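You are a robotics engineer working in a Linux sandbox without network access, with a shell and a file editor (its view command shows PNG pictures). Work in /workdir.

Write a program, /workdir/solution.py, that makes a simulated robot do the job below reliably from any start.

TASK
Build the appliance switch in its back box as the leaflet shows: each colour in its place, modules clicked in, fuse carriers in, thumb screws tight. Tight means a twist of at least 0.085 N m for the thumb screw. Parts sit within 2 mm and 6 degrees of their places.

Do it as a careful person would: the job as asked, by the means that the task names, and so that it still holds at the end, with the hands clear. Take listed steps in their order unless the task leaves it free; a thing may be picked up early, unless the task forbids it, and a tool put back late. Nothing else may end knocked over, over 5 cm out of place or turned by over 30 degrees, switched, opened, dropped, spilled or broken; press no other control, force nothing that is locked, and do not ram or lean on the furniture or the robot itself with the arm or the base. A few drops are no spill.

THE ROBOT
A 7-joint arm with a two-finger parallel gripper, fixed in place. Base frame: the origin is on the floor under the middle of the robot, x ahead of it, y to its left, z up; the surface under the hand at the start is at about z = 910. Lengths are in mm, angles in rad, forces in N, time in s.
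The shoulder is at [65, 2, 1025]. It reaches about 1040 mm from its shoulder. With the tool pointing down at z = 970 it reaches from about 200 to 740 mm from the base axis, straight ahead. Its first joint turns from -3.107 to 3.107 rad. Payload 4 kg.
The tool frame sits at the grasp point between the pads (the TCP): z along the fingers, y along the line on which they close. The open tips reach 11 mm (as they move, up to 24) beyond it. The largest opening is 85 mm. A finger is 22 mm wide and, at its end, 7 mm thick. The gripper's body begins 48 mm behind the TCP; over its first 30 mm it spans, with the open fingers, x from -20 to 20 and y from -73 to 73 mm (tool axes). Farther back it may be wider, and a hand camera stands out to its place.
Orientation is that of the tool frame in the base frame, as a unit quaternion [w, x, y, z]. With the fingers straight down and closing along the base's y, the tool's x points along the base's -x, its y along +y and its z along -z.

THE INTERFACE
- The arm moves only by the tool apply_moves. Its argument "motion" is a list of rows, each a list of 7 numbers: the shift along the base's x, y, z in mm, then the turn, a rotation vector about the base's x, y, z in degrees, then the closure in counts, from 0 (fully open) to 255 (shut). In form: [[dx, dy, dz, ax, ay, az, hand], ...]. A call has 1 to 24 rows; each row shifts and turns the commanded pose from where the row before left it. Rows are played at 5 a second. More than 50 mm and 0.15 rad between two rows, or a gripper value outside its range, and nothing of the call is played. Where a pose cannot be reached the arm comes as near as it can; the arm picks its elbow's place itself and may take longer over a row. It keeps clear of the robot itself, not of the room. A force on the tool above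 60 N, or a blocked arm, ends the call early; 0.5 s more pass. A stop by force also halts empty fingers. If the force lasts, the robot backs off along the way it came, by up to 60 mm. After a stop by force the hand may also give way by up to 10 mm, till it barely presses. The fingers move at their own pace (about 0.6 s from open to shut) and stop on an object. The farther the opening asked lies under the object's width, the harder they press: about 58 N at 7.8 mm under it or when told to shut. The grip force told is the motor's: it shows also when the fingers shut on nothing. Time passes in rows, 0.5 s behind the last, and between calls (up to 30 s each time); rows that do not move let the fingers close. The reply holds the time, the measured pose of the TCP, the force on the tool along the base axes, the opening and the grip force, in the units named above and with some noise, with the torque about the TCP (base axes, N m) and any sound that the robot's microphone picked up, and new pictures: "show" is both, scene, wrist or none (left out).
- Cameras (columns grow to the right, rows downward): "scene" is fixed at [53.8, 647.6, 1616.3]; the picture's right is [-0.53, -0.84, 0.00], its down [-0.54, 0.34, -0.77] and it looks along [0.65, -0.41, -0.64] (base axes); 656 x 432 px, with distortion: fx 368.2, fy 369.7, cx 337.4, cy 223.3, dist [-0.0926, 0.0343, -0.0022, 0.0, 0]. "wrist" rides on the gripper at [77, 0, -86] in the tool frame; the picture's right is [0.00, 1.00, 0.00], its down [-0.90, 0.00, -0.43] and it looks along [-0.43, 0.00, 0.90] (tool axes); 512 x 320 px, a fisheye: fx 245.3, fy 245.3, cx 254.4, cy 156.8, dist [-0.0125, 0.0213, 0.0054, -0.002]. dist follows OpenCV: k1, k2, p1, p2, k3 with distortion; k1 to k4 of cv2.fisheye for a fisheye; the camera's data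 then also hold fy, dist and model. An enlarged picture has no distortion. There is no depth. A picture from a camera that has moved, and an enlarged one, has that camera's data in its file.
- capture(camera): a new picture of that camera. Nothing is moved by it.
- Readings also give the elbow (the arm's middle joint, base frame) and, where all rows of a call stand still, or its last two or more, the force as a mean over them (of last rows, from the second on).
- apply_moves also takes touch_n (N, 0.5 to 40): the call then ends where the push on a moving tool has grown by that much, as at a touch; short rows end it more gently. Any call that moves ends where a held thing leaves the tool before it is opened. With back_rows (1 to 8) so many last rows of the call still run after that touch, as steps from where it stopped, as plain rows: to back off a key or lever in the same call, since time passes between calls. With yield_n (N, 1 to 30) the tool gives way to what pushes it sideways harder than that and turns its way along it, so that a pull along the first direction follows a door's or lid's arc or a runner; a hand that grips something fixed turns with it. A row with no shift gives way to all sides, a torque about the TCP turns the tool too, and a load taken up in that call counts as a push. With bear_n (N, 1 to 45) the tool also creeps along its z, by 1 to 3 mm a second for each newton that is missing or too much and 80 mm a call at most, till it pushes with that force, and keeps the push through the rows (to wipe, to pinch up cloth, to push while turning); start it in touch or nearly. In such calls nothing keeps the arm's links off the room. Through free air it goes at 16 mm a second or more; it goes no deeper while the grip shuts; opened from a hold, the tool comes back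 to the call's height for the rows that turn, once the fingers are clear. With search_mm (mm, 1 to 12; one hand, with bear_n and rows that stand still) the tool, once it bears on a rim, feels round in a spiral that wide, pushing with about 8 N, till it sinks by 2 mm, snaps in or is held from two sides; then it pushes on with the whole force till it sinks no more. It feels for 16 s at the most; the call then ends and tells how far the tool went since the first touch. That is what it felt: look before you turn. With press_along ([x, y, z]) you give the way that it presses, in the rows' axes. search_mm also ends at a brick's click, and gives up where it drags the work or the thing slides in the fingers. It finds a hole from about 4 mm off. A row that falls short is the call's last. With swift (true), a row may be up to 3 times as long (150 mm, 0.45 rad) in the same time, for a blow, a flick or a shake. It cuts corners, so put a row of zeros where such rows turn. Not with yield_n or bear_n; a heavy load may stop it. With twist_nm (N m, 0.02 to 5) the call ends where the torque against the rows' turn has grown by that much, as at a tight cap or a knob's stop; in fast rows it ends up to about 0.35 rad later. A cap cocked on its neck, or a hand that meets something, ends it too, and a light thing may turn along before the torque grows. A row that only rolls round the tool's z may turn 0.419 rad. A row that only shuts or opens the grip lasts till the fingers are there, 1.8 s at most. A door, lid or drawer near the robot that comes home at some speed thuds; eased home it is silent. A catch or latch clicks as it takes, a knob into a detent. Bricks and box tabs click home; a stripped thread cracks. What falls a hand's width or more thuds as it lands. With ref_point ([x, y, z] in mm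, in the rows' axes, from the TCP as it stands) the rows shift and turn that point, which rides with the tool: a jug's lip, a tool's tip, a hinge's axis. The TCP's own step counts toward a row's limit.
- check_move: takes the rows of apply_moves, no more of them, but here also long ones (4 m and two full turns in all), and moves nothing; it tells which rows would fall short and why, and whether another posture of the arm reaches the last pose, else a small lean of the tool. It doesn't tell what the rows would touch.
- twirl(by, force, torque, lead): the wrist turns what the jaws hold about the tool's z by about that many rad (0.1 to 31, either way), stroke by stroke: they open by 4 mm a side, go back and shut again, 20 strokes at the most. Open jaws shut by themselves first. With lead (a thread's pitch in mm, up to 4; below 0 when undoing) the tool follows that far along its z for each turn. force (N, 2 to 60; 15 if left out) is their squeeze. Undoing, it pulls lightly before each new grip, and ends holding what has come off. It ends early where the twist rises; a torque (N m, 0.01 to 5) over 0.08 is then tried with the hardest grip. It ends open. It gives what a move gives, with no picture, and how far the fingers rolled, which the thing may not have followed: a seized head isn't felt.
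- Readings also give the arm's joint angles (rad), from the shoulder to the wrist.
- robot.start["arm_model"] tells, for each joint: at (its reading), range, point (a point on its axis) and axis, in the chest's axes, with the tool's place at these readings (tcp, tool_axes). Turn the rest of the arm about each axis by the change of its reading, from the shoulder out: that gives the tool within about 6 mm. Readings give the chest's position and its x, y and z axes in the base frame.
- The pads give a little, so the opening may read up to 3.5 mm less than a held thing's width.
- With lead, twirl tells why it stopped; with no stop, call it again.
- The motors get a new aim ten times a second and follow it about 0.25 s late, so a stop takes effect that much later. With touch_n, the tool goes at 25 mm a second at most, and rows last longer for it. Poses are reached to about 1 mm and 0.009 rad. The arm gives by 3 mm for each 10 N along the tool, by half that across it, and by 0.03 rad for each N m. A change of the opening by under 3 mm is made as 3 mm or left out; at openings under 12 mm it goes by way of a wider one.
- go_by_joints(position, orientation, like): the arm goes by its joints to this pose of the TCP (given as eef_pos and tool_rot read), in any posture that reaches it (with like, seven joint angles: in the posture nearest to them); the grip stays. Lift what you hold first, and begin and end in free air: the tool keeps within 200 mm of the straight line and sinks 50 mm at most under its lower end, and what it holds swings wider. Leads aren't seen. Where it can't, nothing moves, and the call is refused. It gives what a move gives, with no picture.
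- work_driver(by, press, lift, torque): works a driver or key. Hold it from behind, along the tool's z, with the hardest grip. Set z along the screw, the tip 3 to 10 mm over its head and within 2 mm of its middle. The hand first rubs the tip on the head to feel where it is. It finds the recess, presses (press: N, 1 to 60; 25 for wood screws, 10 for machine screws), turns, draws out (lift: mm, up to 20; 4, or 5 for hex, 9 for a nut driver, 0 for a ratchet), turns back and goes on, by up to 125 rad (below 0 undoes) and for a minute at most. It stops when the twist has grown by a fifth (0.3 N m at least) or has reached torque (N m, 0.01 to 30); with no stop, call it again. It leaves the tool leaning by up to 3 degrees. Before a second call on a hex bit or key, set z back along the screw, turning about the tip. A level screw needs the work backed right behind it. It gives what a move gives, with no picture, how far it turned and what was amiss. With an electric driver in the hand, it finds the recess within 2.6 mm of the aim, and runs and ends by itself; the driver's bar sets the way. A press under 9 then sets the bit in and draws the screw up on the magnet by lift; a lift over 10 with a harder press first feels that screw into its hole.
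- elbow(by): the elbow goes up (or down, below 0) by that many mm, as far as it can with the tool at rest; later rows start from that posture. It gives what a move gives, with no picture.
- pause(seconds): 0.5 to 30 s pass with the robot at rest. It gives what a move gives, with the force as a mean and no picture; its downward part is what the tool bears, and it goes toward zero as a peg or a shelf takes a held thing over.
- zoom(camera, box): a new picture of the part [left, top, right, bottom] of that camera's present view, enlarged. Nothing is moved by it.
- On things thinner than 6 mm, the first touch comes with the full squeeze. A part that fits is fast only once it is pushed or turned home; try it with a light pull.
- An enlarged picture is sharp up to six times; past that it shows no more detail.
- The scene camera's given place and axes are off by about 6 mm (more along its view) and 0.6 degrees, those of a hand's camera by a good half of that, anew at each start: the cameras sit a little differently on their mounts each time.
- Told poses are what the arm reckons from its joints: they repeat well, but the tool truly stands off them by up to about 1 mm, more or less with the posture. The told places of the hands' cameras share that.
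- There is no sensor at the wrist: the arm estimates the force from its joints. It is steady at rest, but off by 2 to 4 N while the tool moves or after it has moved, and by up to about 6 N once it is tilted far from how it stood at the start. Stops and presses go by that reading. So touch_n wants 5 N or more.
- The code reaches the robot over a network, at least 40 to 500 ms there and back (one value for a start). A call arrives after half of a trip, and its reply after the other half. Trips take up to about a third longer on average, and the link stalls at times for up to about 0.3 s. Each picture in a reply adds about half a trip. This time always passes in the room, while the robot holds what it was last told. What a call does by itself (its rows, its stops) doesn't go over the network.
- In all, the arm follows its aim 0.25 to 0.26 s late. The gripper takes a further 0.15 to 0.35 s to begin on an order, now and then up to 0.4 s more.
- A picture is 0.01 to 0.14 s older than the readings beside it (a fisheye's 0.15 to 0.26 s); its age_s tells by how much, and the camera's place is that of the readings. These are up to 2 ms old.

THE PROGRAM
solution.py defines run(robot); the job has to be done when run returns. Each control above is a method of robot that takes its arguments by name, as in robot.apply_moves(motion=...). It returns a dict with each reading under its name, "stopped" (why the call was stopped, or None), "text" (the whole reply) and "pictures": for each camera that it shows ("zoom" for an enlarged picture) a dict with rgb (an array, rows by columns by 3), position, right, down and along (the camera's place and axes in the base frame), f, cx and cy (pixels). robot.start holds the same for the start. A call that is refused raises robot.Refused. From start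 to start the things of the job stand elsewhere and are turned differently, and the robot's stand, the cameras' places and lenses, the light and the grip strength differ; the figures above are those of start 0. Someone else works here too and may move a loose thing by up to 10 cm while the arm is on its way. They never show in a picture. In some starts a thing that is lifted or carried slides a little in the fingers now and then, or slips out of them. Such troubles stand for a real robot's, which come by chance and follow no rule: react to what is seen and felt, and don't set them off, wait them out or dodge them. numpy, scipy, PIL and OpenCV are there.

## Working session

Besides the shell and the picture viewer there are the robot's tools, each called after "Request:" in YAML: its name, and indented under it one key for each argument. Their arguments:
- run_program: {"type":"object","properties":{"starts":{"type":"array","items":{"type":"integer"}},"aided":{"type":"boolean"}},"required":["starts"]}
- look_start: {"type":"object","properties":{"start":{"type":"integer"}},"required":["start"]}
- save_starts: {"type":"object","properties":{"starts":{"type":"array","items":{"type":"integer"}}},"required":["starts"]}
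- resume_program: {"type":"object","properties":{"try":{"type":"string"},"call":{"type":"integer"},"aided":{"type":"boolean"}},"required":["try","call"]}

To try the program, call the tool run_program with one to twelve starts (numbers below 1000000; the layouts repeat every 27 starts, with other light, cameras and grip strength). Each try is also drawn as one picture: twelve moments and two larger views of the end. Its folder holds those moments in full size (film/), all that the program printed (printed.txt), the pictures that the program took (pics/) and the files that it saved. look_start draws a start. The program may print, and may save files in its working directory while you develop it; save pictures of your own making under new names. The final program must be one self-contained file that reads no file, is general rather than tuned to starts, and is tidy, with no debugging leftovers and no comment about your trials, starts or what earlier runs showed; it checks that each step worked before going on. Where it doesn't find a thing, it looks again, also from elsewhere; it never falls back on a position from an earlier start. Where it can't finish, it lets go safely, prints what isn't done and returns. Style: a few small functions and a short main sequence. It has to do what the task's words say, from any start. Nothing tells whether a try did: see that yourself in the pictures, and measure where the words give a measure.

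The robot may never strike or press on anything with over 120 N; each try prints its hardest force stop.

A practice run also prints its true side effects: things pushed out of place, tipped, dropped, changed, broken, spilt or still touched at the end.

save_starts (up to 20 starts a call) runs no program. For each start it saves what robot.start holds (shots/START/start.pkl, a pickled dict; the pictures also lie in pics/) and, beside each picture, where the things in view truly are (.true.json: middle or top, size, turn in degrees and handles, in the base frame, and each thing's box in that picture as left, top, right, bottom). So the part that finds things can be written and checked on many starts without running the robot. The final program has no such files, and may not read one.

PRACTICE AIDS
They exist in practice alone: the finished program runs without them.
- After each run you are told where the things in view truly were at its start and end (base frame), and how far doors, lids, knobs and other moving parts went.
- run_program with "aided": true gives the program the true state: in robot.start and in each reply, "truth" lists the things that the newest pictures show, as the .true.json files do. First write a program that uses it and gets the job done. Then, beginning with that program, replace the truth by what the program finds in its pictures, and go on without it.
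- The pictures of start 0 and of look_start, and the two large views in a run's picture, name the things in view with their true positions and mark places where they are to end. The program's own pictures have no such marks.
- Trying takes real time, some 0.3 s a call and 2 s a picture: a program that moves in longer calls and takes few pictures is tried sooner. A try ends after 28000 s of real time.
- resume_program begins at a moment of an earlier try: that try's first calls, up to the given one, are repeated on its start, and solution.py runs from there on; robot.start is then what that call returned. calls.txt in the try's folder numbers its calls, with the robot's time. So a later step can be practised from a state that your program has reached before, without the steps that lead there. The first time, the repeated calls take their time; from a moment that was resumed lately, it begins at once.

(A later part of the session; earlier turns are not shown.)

View /workdir/v/a.png

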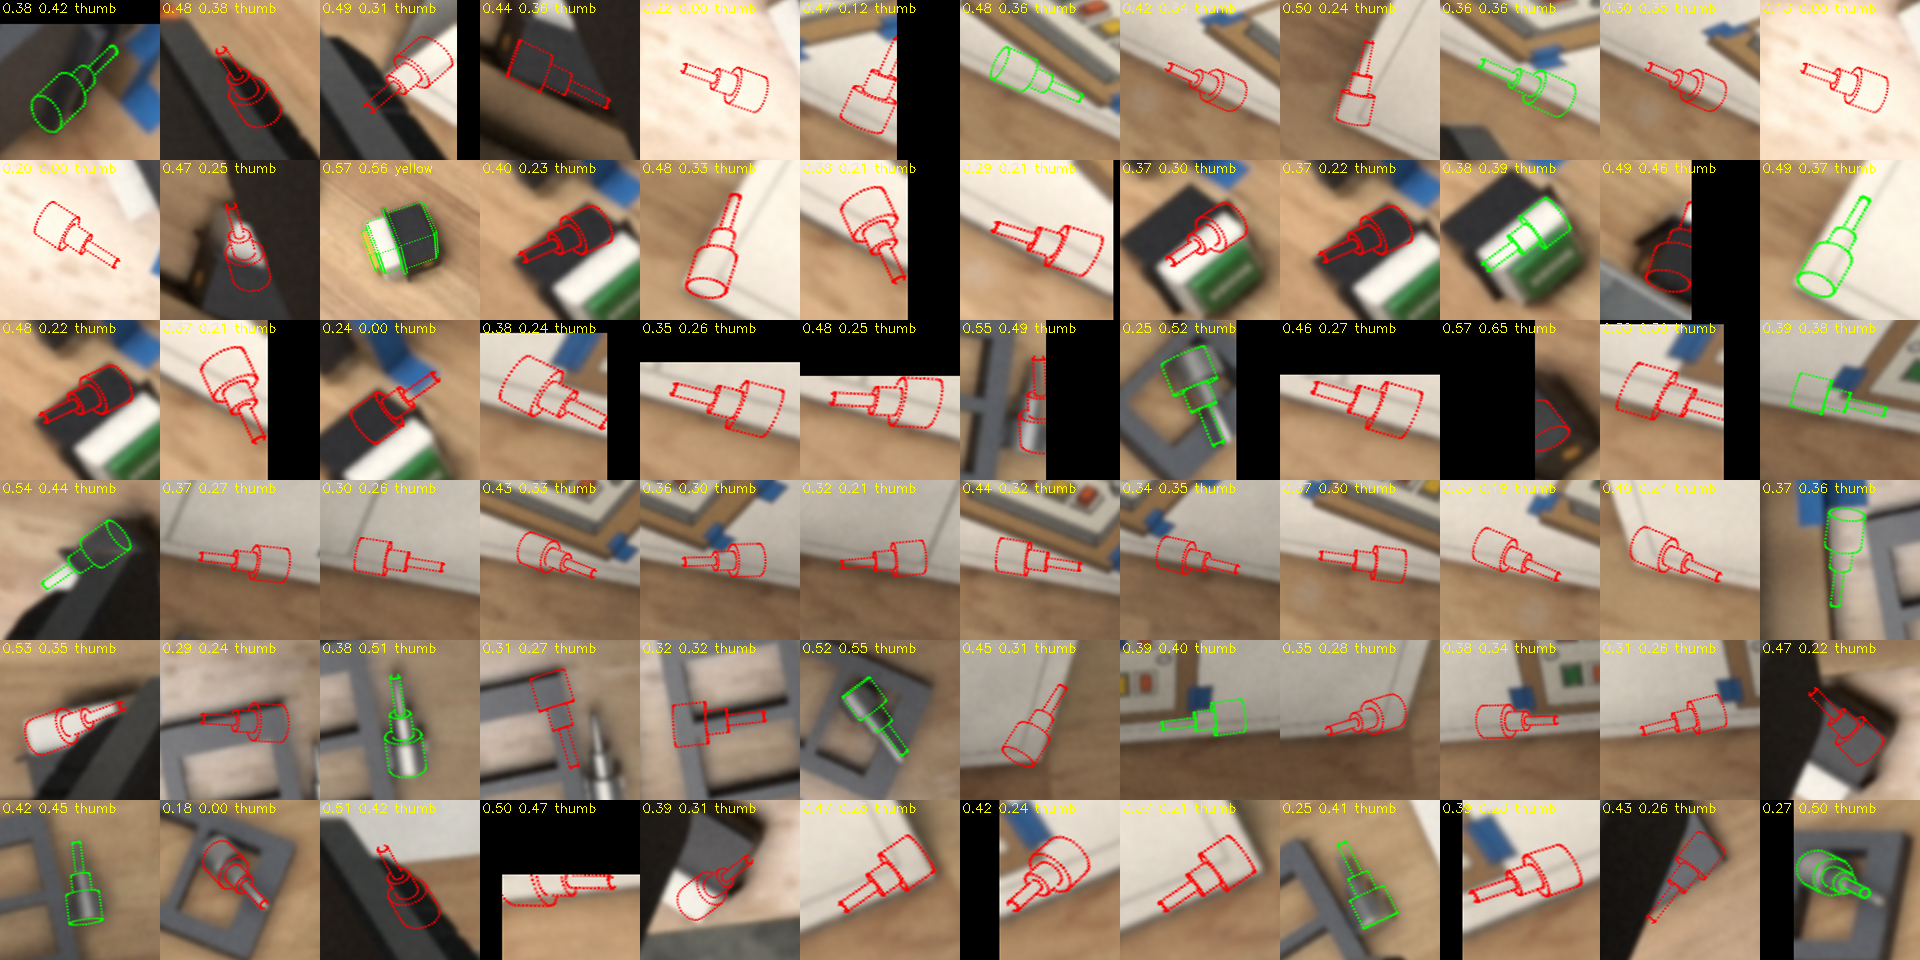

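```bash
cd /workdir; ls; ls src runs | head -80; wc -l src/*; cat src/a_geom.py src/b_shapes.py
```

```text
build.py
dev.py
dims.py
exp1.py
kin.py
lib0.py
lib1.py
log.txt
m1.pkl
m1.py
m2.pkl
m2.py
m3.pkl
m3.py
m4.py
meas.py
old
pics
runs
sheet.py
shots
solution.py
src
start0
v
vis.py
runs:
002_start1
003_start0
004_start0
005_start0
006_start1
006_start10
006_start3
006_start5
006_start7
006_start8
007_start0
008_start0
009_start0
010_start0
011_start0
012_start0
013_start0
014_start0
015_start0
015_start10
015_start11
015_start2
015_start3
015_start4
015_start6
015_start7
015_start8
015_start9

src:
a_geom.py
b_shapes.py
c_vision.py
d_arm.py
e_kinds.py
f_room.py
z_dev.py
  125 src/a_geom.py
  104 src/b_shapes.py
  181 src/c_vision.py
  148 src/d_arm.py
   95 src/e_kinds.py
   67 src/f_room.py
   24 src/z_dev.py
  744 total
"""Builds the appliance switch in its back box, guided by the wrist camera.

Lengths are in mm, turns in degrees, joint angles in rad. A pose is a 4 x 4 matrix, and so is a
cuboid: it maps the cube from -1 to 1. The bench frame lies on the work top under the middle of
the back box, with x to the right and y to the back as seen from the FRONT label.
"""
from contextlib import suppress
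from dataclasses import dataclass, replace
from functools import lru_cache
from itertools import islice, product

import cv2
import numpy as np
from numpy.linalg import inv, norm
from scipy.optimize import least_squares
from scipy.spatial.transform import Rotation

X, Y, Z = np.eye(3)
SAME = np.eye(4)
NOTHING = np.zeros((0, 4, 4))


class Trouble(Exception):
    """A step did not work as planned."""


# ---------------------------------------------------------------- geometry

def pose(rotation, position=(0, 0, 0)):
    T = np.eye(4)
    T[:3, :3], T[:3, 3] = rotation, position
    return T


def shift(*by):
    return pose(np.eye(3), np.ravel(by))


def turn(axis, degrees=1.0):
    return pose(cv2.Rodrigues(np.radians(np.asarray(axis, float) * degrees))[0])


def twist(x):
    """The pose of a shift x[:3] and a rotation vector x[3:]."""
    return pose(turn(x[3:])[:3, :3], x[:3])


def untwist(T):
    return np.r_[T[:3, 3], Rotation.from_matrix(T[:3, :3]).as_rotvec(degrees=True)]


def apart(A, B):
    """The distance and the angle between two poses."""
    d = untwist(inv(A) @ B)
    return norm(d[:3]), norm(d[3:])


def carry(T, points):
    return np.asarray(points, float) @ T[:3, :3].T + T[:3, 3]


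def unit(v):
    return v / (norm(v, axis=-1, keepdims=True) + 1e-12)


def aimed(position, z, y):
    return pose(np.array([np.cross(y, z), y, z]).T, position)


def heading(v):
    return np.degrees(np.arctan2(v[1], v[0]))


def raised(T, by):
    return shift(0, 0, by) @ T


def backed(T, by):
    return T @ shift(0, 0, -by)


def line(start, goal, step=45):
    d = untwist(inv(start) @ goal)
    n = int(max(norm(d[:3]) / step, norm(d[3:]) / 8)) + 1
    return [start @ twist(d * k / n) for k in range(1, n + 1)]


def cuboid(*spans):
    low, high = np.sort(np.array(spans, float)).T
    return pose(np.diag(high - low) / 2, (high + low) / 2)


def grown(cuboids, by):
    return np.dstack([cuboids[..., :3] + by * unit(cuboids[..., :3].swapaxes(1, 2)).swapaxes(1, 2), cuboids[..., 3:]])


def lowest(cuboids):
    return (cuboids[..., 2, 3] - abs(cuboids[..., 2, :3]).sum(-1)).min(-1)


def gap(A, B, enough=30):
    """The least distance between two sets of cuboids, by their separating axes."""
    reach = abs(A[:, None, :3, :3]).sum(-1) + abs(B[:, :3, :3]).sum(-1)
    i, j = np.nonzero((abs(A[:, None, :3, 3] - B[:, :3, 3]) - reach).max(-1) < enough)
    if not len(i):
        return enough
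    a, b = A[i, :3, :3].swapaxes(1, 2), B[j, :3, :3].swapaxes(1, 2)
    axes = unit(np.hstack([a, b, np.cross(a[:, :, None], b[:, None]).reshape(-1, 9, 3)]))
    spans = abs(axes @ np.dstack([(A[i] - B[j])[:, :3, 3:], A[i, :3, :3], B[j, :3, :3]]))
    return min(enough, (spans[..., 0] - spans[..., 1:].sum(-1)).max(1).min())


def hidden(cuboids, eye, points):
    """Which points lie behind one of the cuboids as seen from eye."""
    rays = points.reshape(-1, 3) - eye
    behind, low, high = np.zeros(len(rays), bool), np.minimum(rays.min(0), 0), np.maximum(rays.max(0), 0)
    for C in cuboids:
        if (abs(C[:3, 3] - eye - (low + high) / 2) < abs(C[:3, :3]).sum(1) + (high - low) / 2).all():
            U = inv(C)
            slope, start = U[:3, :3] @ rays.T + 1e-12, carry(U, eye)[:, None]
            middle, half = -start / slope, 1 / abs(slope)
            behind |= (middle - half).max(0).clip(0) < (middle + half).min(0).clip(None, 1)
    return behind.reshape(points.shape[:-1])


# ---------------------------------------------------------------- shapes

NONE, ANY, DARK, LIGHT, METAL, ORANGE, RED, YELLOW, GREEN, BLUE, TAPE = range(-2, 9)


class Solid:
    """A convex prism or frustum between two rings of corners."""

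    def __init__(self, low, high, paint):
        n, corners = len(low), np.vstack([low, high])
        i, j = np.arange(n), np.roll(np.arange(n), -1)
        self.paint, self.cuboid = paint, cuboid(*zip(corners.min(0), corners.max(0)))
        self.normals = unit(np.vstack([np.cross(low[j] - low, high - low), -Z, Z]))
        self.offsets = (self.normals * np.vstack([low, low[0], high[0]])).sum(1)
        self.edges = corners[np.c_[np.r_[i, i + n, j], np.r_[j, j + n, j + n]]]
        self.faces = np.c_[np.r_[i, i, i], np.r_[[n] * n, [n + 1] * n, j]]
        self.sharp = self.normals[self.faces].prod(1).sum(1) < 0.8

    def depth(self, eye, rays):
        """At which multiple of each ray it enters the solid."""
        slope = self.normals @ rays.T + 1e-9
        t = (self.offsets - 0.02 - self.normals @ eye)[:, None] / slope
        enter, leave = np.where(slope < 0, t, 0).max(0), np.where(slope > 0, t, np.inf).min(0)
        return np.where(enter < leave, enter, np.inf)


class Shape:
    def __init__(self, *solids):
        self.solids, self.cuboids = solids, np.array([s.cuboid for s in solids])
        corners = np.vstack([s.edges[:, 0] for s in solids])
        self.middle, self.radius = (corners.min(0) + corners.max(0)) / 2, norm(np.ptp(corners, axis=0)) / 2
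        self.corners, self.paints = corners, sorted({s.paint for s in solids} - {ANY})

    def cast(self, eye, rays):
        """The paint that each ray meets, and how deep it lies."""
        depths, paints = np.array([s.depth(eye, rays) for s in self.solids]), np.array([s.paint for s in self.solids])
        return np.where(np.isfinite(depths).any(0), paints[depths.argmin(0)], NONE), depths.min(0)

    def outline(self, eye):
        """Points on the edges that are seen from eye, and the edges' directions."""
        edges = []
        for s in self.solids:
            facing = (s.normals @ eye > s.offsets)[s.faces].sum(1)
            edges += list(s.edges[(facing == 1) | (facing == 2) & s.sharp])
        start, span = np.array(edges)[:, 0], np.diff(edges, axis=1)[:, 0]
        counts = (norm(span, axis=1) / (0.8 + self.radius / 40)).round().astype(int)
        k, t = np.repeat(np.arange(len(edges)), counts), np.hstack([(np.arange(n) + 0.5) / n for n in counts if n])
        rays, directions = start[k] + t[:, None] * span[k] - eye, unit(span[k])
        aside, seen = 0.5 * unit(np.cross(rays, directions)), self.cast(eye, rays)[1] > 1
        (left, near), (right, far) = (self.cast(eye, rays + side * aside) for side in (-1, 1))
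        real = (left != right) | (abs(np.minimum(near + far, 9) - 2) * norm(rays, axis=1) > 0.25)
        return eye + rays[seen & real], directions[seen & real]


def block(x, y, z, paint, at=(0, 0), taper=0):
    ring = np.array([[-1, -1], [1, -1], [1, 1], [-1, 1]]) / 2
    sizes = np.array([x, y]) - 2 * np.array([[max(-taper, 0)], [max(taper, 0)]])
    return Solid(*(np.c_[ring * size + at, [height] * 4] for size, height in zip(sizes, z)), paint)


def rod(diameters, z):
    ring = np.array([turn(Z, angle)[:2, 0] for angle in range(0, 360, 30)]) * 0.505
    return Solid(*(np.c_[ring * d, [height] * 12] for d, height in zip(diameters, z)), METAL)


def ladder(length, width, window, z, paint, y=0):
    """A slab with a row of four windows."""
    rail, end, inner = (width - window[1]) / 2, (length - 84 - window[0]) / 2, (z[0] + 0.05, z[1] - 0.05)
    return ([block(length, rail, z, paint, (0, y + s * (width - rail) / 2)) for s in (-1, 1)]
            + [block(28 - window[0], window[1] + 1, inner, paint, (x, y)) for x in (-28, 0, 28)]
            + [block(end, window[1] + 1, inner, paint, (s * (length - end) / 2, y)) for s in (-1, 1)])


def collar(outer, inner, z, paint, at=(0, 0)):
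    """A block with an upright hole through it."""
    x, y = np.subtract(outer, inner) / 2
    return ([block(x, outer[1], z, paint, (at[0] + s * (outer[0] - x) / 2, at[1])) for s in (-1, 1)]
            + [block(inner[0] + 0.5, y, (z[0], z[1] - 0.05), paint, (at[0], at[1] + s * (outer[1] - y) / 2))
               for s in (-1, 1)])


SCREW_X, ROW_Y, COLUMNS_X = 60.3, 31, (-42, -14, 14, 42)
MODULE_BASE = (block(22, 36, (-22, -20), DARK, taper=-2), block(22, 36, (-20, 0), DARK), block(26, 42, (0, 2), DARK))
SWITCH = Shape(*MODULE_BASE, block(21, 32, (2, 12.5), LIGHT), block(21, 32, (12.5, 14), LIGHT, taper=1.5),
               block(16, 25, (14, 17.5), ANY))
FUSE = Shape(*MODULE_BASE, *collar((21, 32), (13, 25), (2, 14), LIGHT))
FRAME = Shape(*ladder(130.4, 52.6, (23, 37), (0, 8), DARK))
CARRIER = Shape(block(12, 24, (0, 23), ORANGE), block(12, 24, (23, 24), ORANGE, taper=1),
                *(block(12.2, 4.4, (0.1, 5), YELLOW, (0, y)) for y in (-8, 8)))
SCREW = Shape(rod((2, 3.5), (0, 1.2)), rod((3.5, 3.5), (1.2, 15)), rod((8, 8), (15, 23)), rod((14, 14), (23, 35)))
PLATE = Shape(*(s for y in (-ROW_Y, ROW_Y) for s in ladder(146, 35, (22.6, 33.6), (0, 8), LIGHT, y)[2:]),
              *(block(146, 25.2, (0, 8), LIGHT, (0, y)) for y in (-60.4, 60.4)),
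              block(2 * SCREW_X - 5, 28.4, (0, 8), LIGHT),
              *(block(10.2, 28.4, (0, 8), LIGHT, (x, 0)) for x in (-67.9, 67.9)),
              *(block(6, 11.7, (0, 7.95), LIGHT, (x * SCREW_X, y)) for x in (-1, 1) for y in (-8.35, 8.35)))
BOX = Shape(*collar((137.2, 131.5), (132, 126), (18, 49.1), METAL), block(132, 126, (18, 20.7), METAL),
            *(block(10.2, 126, (20.7, 41.5), METAL, (x * 60.9, 0)) for x in (-1, 1)),
            *(block(10.2, 5, (41.5, 48.7), METAL, (x * 60.9, y)) for x in (-1, 1) for y in (-60.5, 60.5)),
            *(s for x in (-1, 1) for s in collar((10.2, 8), (5, 5), (41.5, 49.1), METAL, (x * 60.9, 0))))
TAPES = [block(20, 35, (0, 18), TAPE, (x, y)) for x in (-97, 97) for y in (-60, 60)]
BENCH = Shape(*TAPES, block(137, 132, (20, 50), METAL))
LEAFLET = Shape(block(430, 6, (0, 305), LIGHT, (0, 3)))
```

```bash
cd /workdir; cat src/c_vision.py src/d_arm.py
```

```text
# ---------------------------------------------------------------- vision

WOOD = np.array([1.215, 1, 0.77])
COLOURS = (21, 10, 0.46), (0, 12, 0.3), (50, 13, 0.42), (135, 40, 0.17), (233, 15, 0.25), (208, 10, 0.35)
SHIFTS = np.linspace(-1, 1, 41)


def ramp(value, zero, one):
    return np.clip((value - zero) / (one - zero), 0, 1)


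def blur(image, sigma):
    return cv2.GaussianBlur(image, (0, 0), sigma)


def camera_pose(picture):
    axes = np.array([picture["right"], picture["down"], picture["along"]]).T
    return pose(Rotation.from_matrix(axes).as_matrix(), picture["position"])


def wood_colour(rgb):
    hue, saturation, _ = cv2.split(cv2.cvtColor(rgb, cv2.COLOR_RGB2HSV))
    wood = (abs(hue - 31) < 10) & (abs(saturation - 0.37) < 0.14)
    return np.median(rgb[wood], 0) if wood.mean() > 0.05 else 0.48 * WOOD


def paint_maps(rgb):
    """For each pixel, how much it looks like each paint. Greyness and brightness count against the wood's."""
    hue, saturation, value = cv2.split(cv2.cvtColor(rgb, cv2.COLOR_RGB2HSV))
    value = value / wood_colour(rgb)[0]
    wood = np.float32((abs(hue - 30) < 12) & (saturation > 0.1) & (saturation < 0.55) & (value > 0.7))
    warmth = (cv2.blur(wood * saturation, (71, 71)) + 0.07) / (cv2.blur(wood, (71, 71)) + 0.2)
    warm = np.where(abs(hue - 220) < 60, 0.5, 1) * saturation / warmth
    grey = ramp(warm, 0.62, 0.38)
    colours = [ramp(abs((hue - middle + 180) % 360 - 180), width + 3, width - 3)
               * ramp(saturation * value / (value + 0.08), least, least + 0.1) for middle, width, least in COLOURS]
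    return np.float32(np.dstack([np.maximum(grey * ramp(value, 1.0, 0.75), ramp(value, 0.33, 0.22)),
                                 grey * ramp(value, 0.55, 0.85), ramp(warm, 0.8, 0.55), *colours]))


def edge_field(image, faint):
    """The edges of an image as unit vectors at twice their angle, so that both senses agree."""
    gx, gy = (np.atleast_3d(cv2.Sobel(image, -1, *order, scale=1 / 8)) for order in ((1, 0), (0, 1)))
    xx, yy, xy = (gx * gx).sum(-1), (gy * gy).sum(-1), (gx * gy).sum(-1)
    return np.dstack([xx - yy, 2 * xy]) / (xx + yy + faint ** 2)[..., None]


class View:
    """An enlarged picture, with its camera's pose and the cuboids of the hand that is in it."""

    def __init__(self, picture, T, hand, gains):
        self.T, self.hand = T, hand
        self.eye, self.f, self.centre = self.T[:3, 3], picture["f"], np.array([picture["cx"], picture["cy"]])
        self.rgb = blur(np.float32(picture["rgb"] * gains / 255), 0.8)
        self.paints, self.size = paint_maps(self.rgb), np.array(self.rgb.shape[1::-1])

    def project(self, points):
        v = (points - self.eye) @ self.T[:3, :3]
        return v[..., :2] / np.maximum(v[..., 2:], 1) * self.f + self.centre

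    def sees(self, points, covers=NOTHING):
        inside = (abs(self.project(points) - self.size / 2) < self.size / 2 - 3).all(-1)
        return inside & ~hidden(np.vstack([self.hand, covers]), self.eye, points)

    def onto(self, points, height):
        """Where the lines of sight through these points cross a level."""
        return self.eye + (points - self.eye) * (height - self.eye[2]) / (points[..., 2:] - self.eye[2])

    def sample(self, image, points):
        pixels = self.project(points).astype(np.float32)
        return np.dstack([cv2.remap(layer, pixels, None, cv2.INTER_LINEAR, borderMode=cv2.BORDER_REPLICATE)
                          for layer in cv2.split(image)])

    def mask(self, cuboids):
        """The pixels that the cuboids cover."""
        mask = np.zeros(self.rgb.shape[:2], np.float32)
        for C in cuboids:
            corners = self.project(carry(C, list(product((-1, 1), repeat=3)))).round().astype(np.int32)
            cv2.fillConvexPoly(mask, cv2.convexHull(corners), 1)
        return mask

    def fade(self, cuboids):
        """Takes an evenly grey thing out of the metal paint, all but the brighter things on it."""
        inside, tone = self.mask(cuboids) > 0, self.rgb[..., 2]
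        if inside.any():
            self.paints[..., METAL] *= 1 - self.mask(grown(cuboids, 2)) * ramp(tone / np.median(tone[inside]), 1.35, 1.1)

    def ground(self, middle, cells, cell, covers=NOTHING):
        """A level grid of points, and at each the paints, whether it is seen, and the edge field."""
        k = np.arange(-cells, cells + 1) * cell
        grid = middle + k[None, :, None] * X + k[:, None, None] * Y
        seen = self.sees(grid, covers).astype(np.float32)
        smooth = max(0.3, 0.45 * cell * self.f / norm(middle - self.eye))
        paints, tones = self.sample(blur(self.paints, smooth), grid), self.sample(blur(self.rgb, smooth), grid)
        edges = edge_field(np.sqrt(tones + 0.02), 0.03) * cv2.erode(seen, np.ones((3, 3)))[..., None]
        return grid, np.dstack([paints * seen[..., None], seen, edges])


def template(shape, T, view, grid):
    """Weights for the layers of View.ground that favour the shape at this pose, and their mass."""
    rays = (grid - view.eye).reshape(-1, 3) @ T[:3, :3]
    paint = shape.cast(carry(inv(T), view.eye), rays)[0].reshape(grid.shape[:2])
    masks = np.float32(np.dstack([paint == p for p in shape.paints]))
    ring = np.subtract(*(cv2.dilate(np.float32(paint != NONE), np.ones((n, n))) for n in (9, 3)))[..., None]
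    edges = edge_field(masks, 0.2) * 1.2
    weights = np.dstack([2 * masks - ring * masks.sum((0, 1)) / ring.sum(), -masks.sum(-1), edges])
    return np.float32(weights), masks.sum(-1) + norm(edges, axis=-1)


def search(view, shape, poses, radius, cell, covers=NOTHING):
    """Slides each pose of the shape over its level. Gives the best, and how well its seen part matches."""
    middles = [carry(T, shape.middle) for T in poses]
    middle, results = np.mean(middles, 0), []
    extent = max(abs(view.onto(carry(T, shape.corners), middle[2]) - middle).max() for T in poses)
    inner, slack = int(extent / cell) + 5, int(radius / cell) + 1
    grid, features = view.ground(middle, inner + slack, cell, covers)
    layers = cv2.split(features[..., shape.paints + [-3, -2, -1]])
    for T, own_middle in zip(poses, middles):
        weights, mass = template(shape, T, view, grid[slack:-slack, slack:-slack])
        scores = sum(cv2.matchTemplate(*pair, cv2.TM_CCORR) for pair in zip(layers, cv2.split(weights)))
        i, j = np.unravel_index(scores.argmax(), scores.shape)
        moved = view.onto(view.onto(own_middle, middle[2]) + grid[i + inner, j + inner] - middle, own_middle[2])
        seen = layers[-3][i:i + len(mass), j:j + len(mass)]
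        results.append((scores[i, j], shift(moved - own_middle) @ T, scores[i, j] / ((mass * (0.1 + seen)).sum() + 1)))
    return max(results, key=lambda result: result[0])[1:]


def edge_marks(view, shape, T, reach, covers):
    """The shape's visible edge points, the picture's direction across each (in mm a pixel), and for
    each of the SHIFTS across it the offset and the strength of the nearest edge of the picture."""
    points, directions = shape.outline(carry(inv(T), view.eye))
    seen = view.sees(carry(T, points), covers)
    points, directions = points[seen], directions[seen]
    if len(points) < 5:
        raise Trouble("it is out of sight")
    scale = view.f / ((carry(T, shape.middle) - view.eye) @ view.T[:3, 2])
    pixels = view.project(carry(T, points))
    along = unit(view.project(carry(T, points + 0.1 * directions)) - pixels)
    across, k = along[:, ::-1] * [-1, 1], np.arange(-int(reach * scale) - 4, int(reach * scale) + 5)
    probes = pixels[:, None, None] + k[:, None, None] * across[:, None, None] + np.arange(-3, 4, 1.5)[:, None] * along[:, None, None]
    profiles = cv2.remap(view.rgb, probes.reshape(len(points), -1, 2).astype(np.float32), None, cv2.INTER_LINEAR,
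                         borderMode=cv2.BORDER_REPLICATE).reshape(len(points), len(k), 5, 3).mean(2)
    slopes = norm(profiles[:, 2:] - profiles[:, :-2], axis=2) / 2
    before, here, after = slopes[:, :-2], slopes[:, 1:-1], slopes[:, 2:]
    contrast = here / np.sqrt(profiles[:, 2:-2].mean(2) + 0.05)
    peak = (here >= before) & (here > after) & (contrast > 0.012)
    offsets = (k[2:-2] + np.clip((before - after) / (2 * (before - 2 * here + after) - 1e-9), -0.5, 0.5)) / scale
    strengths = peak * ramp(contrast, 0.008, 0.06) ** 0.5
    distances = abs(offsets[:, None] - reach * SHIFTS[:, None]) + 0.3 * (1 - strengths[:, None]) + 99 * ~peak[:, None]
    nearest = np.arange(len(points))[:, None], distances.argmin(2)
    return points, across / scale, offsets[nearest], strengths[nearest]


def fit(views, shape, place, sigma, covers):
    """Finds the x, of about the size sigma, for which the pose place(x) lays the shape's edges on
    the pictures' edges. Gives that pose and the share of the edges that the pictures bear out."""
    best, steps = np.zeros(len(sigma)), np.eye(len(sigma))
    for starts, reach in ((150, 2.5 * max(sigma[:3]) + 1), (20, 2), (1, 1)):
        marks = [edge_marks(view, shape, place(best * sigma), reach, covers) for view in views]
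        _, across, offsets, strengths = map(np.vstack, zip(*marks))
        pixels = np.array([np.vstack([view.project(carry(T, mark[0])) for view, mark in zip(views, marks)])
                           for T in (place(x * sigma) for x in (best, *(best + 0.01 * steps)))])
        J = ((pixels[1:] - pixels[0]) * across).sum(-1).T * 100
        x = best + np.random.default_rng(0).normal(size=(starts, len(sigma))) * np.sqrt(np.c_[:starts] / 150)
        for tolerance in np.geomspace(0.3 * reach + 0.4, 0.25 + 0.8 * norm(across[0]), 8):
            moved = (x - best) @ J.T
            nearest = np.arange(len(J)), np.searchsorted(SHIFTS[:-1] * reach, moved)
            miss = offsets[nearest] - moved
            weights = strengths[nearest] / (1 + (miss / tolerance) ** 2) ** 2
            weighted = 3 * weights[:, None] * J.T
            x += np.linalg.solve(weighted @ J + steps, weighted @ miss[..., None] - x[..., None])[..., 0]
        winner = (weights.sum(1) - (x ** 2).sum(1)).argmax()
        best = x[winner]
    return place(best * sigma), weights[winner].mean()


def refine(views, shape, T, sigma, covers=NOTHING, axes=SAME):
    """The pose fitted to the pictures, free by sigma along and about the axes, and its support."""
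    pivot = pose(axes[:3, :3], carry(T, shape.middle))
    rest = inv(pivot) @ T
    return fit(views, shape, lambda x: pivot @ twist(x) @ rest, np.array(sigma, float), covers)
# ---------------------------------------------------------------- the arm

SHOULDER, UPPER_ARM, FOREARM, HAND = np.array([60, 0, 1025.]), 420.7, 314.3, 309.5
JOINT_LOW = np.array([-2.4, -0.65, -1, 0.3, -2.0, 0.35, -2.8])
JOINT_HIGH = np.array([2.4, 1.45, 1, 2.42, 2.0, 1.98, 2.8])
SQUEEZE = 9


def joints_for(T):
    """Joint angles with the elbow upright, for one tool pose or a stack of them."""
    d = T[..., :3, 3] - HAND * T[..., :3, 2] - SHOULDER
    bend = np.arccos(np.clip(((d * d).sum(-1) - UPPER_ARM ** 2 - FOREARM ** 2) / (2 * UPPER_ARM * FOREARM), -1, 1))
    pan = np.arctan2(d[..., 1], d[..., 0])
    lean = np.arctan2(np.hypot(d[..., 0], d[..., 1]), d[..., 2]) - np.arctan2(
        FOREARM * np.sin(bend), UPPER_ARM + FOREARM * np.cos(bend))
    forearm = Rotation.from_euler("ZY", np.stack([pan, lean + bend], -1)).as_matrix()
    M = np.swapaxes(forearm, -1, -2) @ (T[..., :3, :3] * [-1, -1, 1])
    return np.stack([pan, lean, 0 * pan, bend, -np.arctan2(M[..., 1, 2], M[..., 0, 2]),
                     np.arccos(np.clip(M[..., 2, 2], -1, 1)), -np.arctan2(M[..., 2, 1], -M[..., 2, 0])], -1)


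def elbow_for(q):
    return shift(SHOULDER) @ turn(Z, np.degrees(q[0])) @ turn(Y, np.degrees(q[1])) @ shift(UPPER_ARM * Z) @ turn(
        Y, np.degrees(q[3]))


def pose_for(q):
    roll, bend, spin = np.degrees(q[4:])
    return elbow_for(q) @ shift(FOREARM * Z) @ turn(Z, -roll) @ turn(Y, bend) @ turn(Z, 180 - spin) @ shift(HAND * Z)


def home(point):
    """The pose drawn in toward the robot from a point, with the camera on the far side."""
    return pose_for([np.radians(heading(point - SHOULDER)), -0.25, 0, 1.9, 0, 0.9, 0])


def leeway(T):
    """How far (rad) the arm stays inside its working range at these tool poses."""
    q = joints_for(T)
    return np.minimum(q - JOINT_LOW, JOINT_HIGH - q).min(-1)


def tip_reach(opening):
    """How far the finger tips stand beyond the TCP."""
    return min(24.0, np.sqrt(57.15 ** 2 - (opening / 2 - 4.9) ** 2) - 32.2)


@lru_cache(None)
def fingers(shut, wide):
    """The cuboids that the fingers sweep between two openings."""
    tip = tip_reach(shut)
    return np.array([cuboid((-x, x), (side * shut / 2, side * (wide / 2 + y)), (tip - 60, tip - back))
                     for side in (-1, 1) for x, y, back in ((11, 7, 0), (11, 14, 20), (20, 32, 35))])


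PALM = np.array([cuboid((-20, 20), (-73, 73), (-112, -48)), cuboid((-42, 42), (-42, 42), (-150, -70)),
                 cuboid((-50, 50), (-50, 50), (-360, -135)), cuboid((30, 85), (-48, 48), (-187, -133)),
                 cuboid((20, 97), (-22, 22), (-135, -68))])


def body(T, load):
    """The cuboids of the forearm, the palm and the load (given in the tool frame) at a tool pose."""
    forearm = elbow_for(joints_for(T)) @ cuboid((-52, 52), (-60, 60), (-50, FOREARM + 45))
    return np.vstack([forearm[None], T @ PALM, T @ load])


def glide(start, goal):
    """Rows along a straight line, over which the wrist's joints turn evenly."""
    a, b = joints_for(start), joints_for(goal)
    distance, angle = apart(start, goal)
    n = int(max(distance / 47, angle / 8.2)) + 1
    while True:
        rows = [pose(pose_for(a + (b - a) * t)[:3, :3], start[:3, 3] + (goal - start)[:3, 3] * t)
                for t in np.linspace(0, 1, n + 1)]
        if max(apart(*pair)[1] for pair in zip(rows, rows[1:])) < 8.3:
            return rows[1:]
        n += 1 + n // 10


class Arm:
    """The robot's controls in terms of poses."""

    def __init__(self, robot):
        self.robot = robot
        self.read(robot.start)
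        self.asked, self.lens = min(self.opening, 85), robot.start["pictures"]["wrist"]
        self.camera, wood = inv(self.T) @ camera_pose(self.lens), wood_colour(np.float32(self.lens["rgb"] / 255))
        self.gains = WOOD * wood[1] / wood

    def read(self, reply):
        self.reply, self.opening = reply, reply["opening"]
        self.T = pose(Rotation.from_quat(np.roll(reply["tool_rot"], -1)).as_matrix(), reply["eef_pos"])
        note(self)  # dev
        return reply["stopped"]

    def play(self, poses, **options):
        """Goes through the poses, one a row. Tells why it stopped early, if it did."""
        rows = [[*(T - last)[:3, 3], *untwist(T @ inv(last))[3:], round(255 - 3 * self.asked)]
                for last, T in zip([self.T] + poses, poses)]
        for i in range(0, len(rows), 24):
            if self.read(self.robot.apply_moves(motion=np.array(rows[i:i + 24]).tolist(), **options)):
                return self.reply["stopped"]

    def move(self, poses):
        if self.play(poses):
            raise Trouble(f"the move was stopped: {self.reply['stopped']}")

    def feel(self, goal, force=6):
        """Goes straight to the goal. Tells whether it touched something on the way."""
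        return bool(self.play(line(self.T, goal, 20), touch_n=force))

    def bear(self, force, rows, **options):
        self.play([self.T] * rows, bear_n=force, **options)

    def settle(self, goal):
        """Trims the pose until it lies on the vertical through the goal."""
        for _ in range(4):
            if norm((goal - self.T)[:2, 3]) > 0.25:
                self.move(line(self.T, self.T @ twist(0.7 * untwist(inv(self.T) @ goal))))

    def grip(self, opening):
        self.asked = min(max(opening, 0), 85)
        self.play([self.T])

    def unwind(self):
        """Spins the hand to the middle of its range and draws it in."""
        self.move(line(self.T, self.T @ turn(Z, np.degrees(self.reply["joint angles"][6]))))
        self.move(glide(self.T, home(self.T[:3, 3])))

    def straighten(self):
        """Brings the elbow upright again where it has drifted aside. To be done in free air."""
        upright = joints_for(self.T)
        if abs(self.reply["joint angles"] - upright).max() > 0.6:
            with suppress(self.robot.Refused):
                self.read(self.robot.go_by_joints(
                    position=self.reply["eef_pos"], orientation=self.reply["tool_rot"], like=upright.tolist()))

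    def view(self, point, radius):
        """An enlarged wrist picture that shows a ball around the point."""
        v, size = carry(inv(self.T @ self.camera), point), np.array(self.lens["rgb"].shape[1::-1])
        middle = [self.lens["cx"], self.lens["cy"]] + self.lens["f"] * np.arctan2(norm(v[:2]), v[2]) * unit(v[:2])
        half = int(np.clip(self.lens["f"] * np.arctan2(radius, norm(v)), 44, size.min() / 2))
        middle = np.clip(middle, half, size - half).astype(int)
        picture = self.robot.zoom(camera="wrist", box=np.r_[middle - half, middle + half].tolist())["pictures"]["zoom"]
        hand = np.vstack([fingers(round(self.opening) - 1, round(self.opening) + 2), PALM[:2]])
        return View(picture, self.T @ self.camera, self.T @ hand, self.gains)
```

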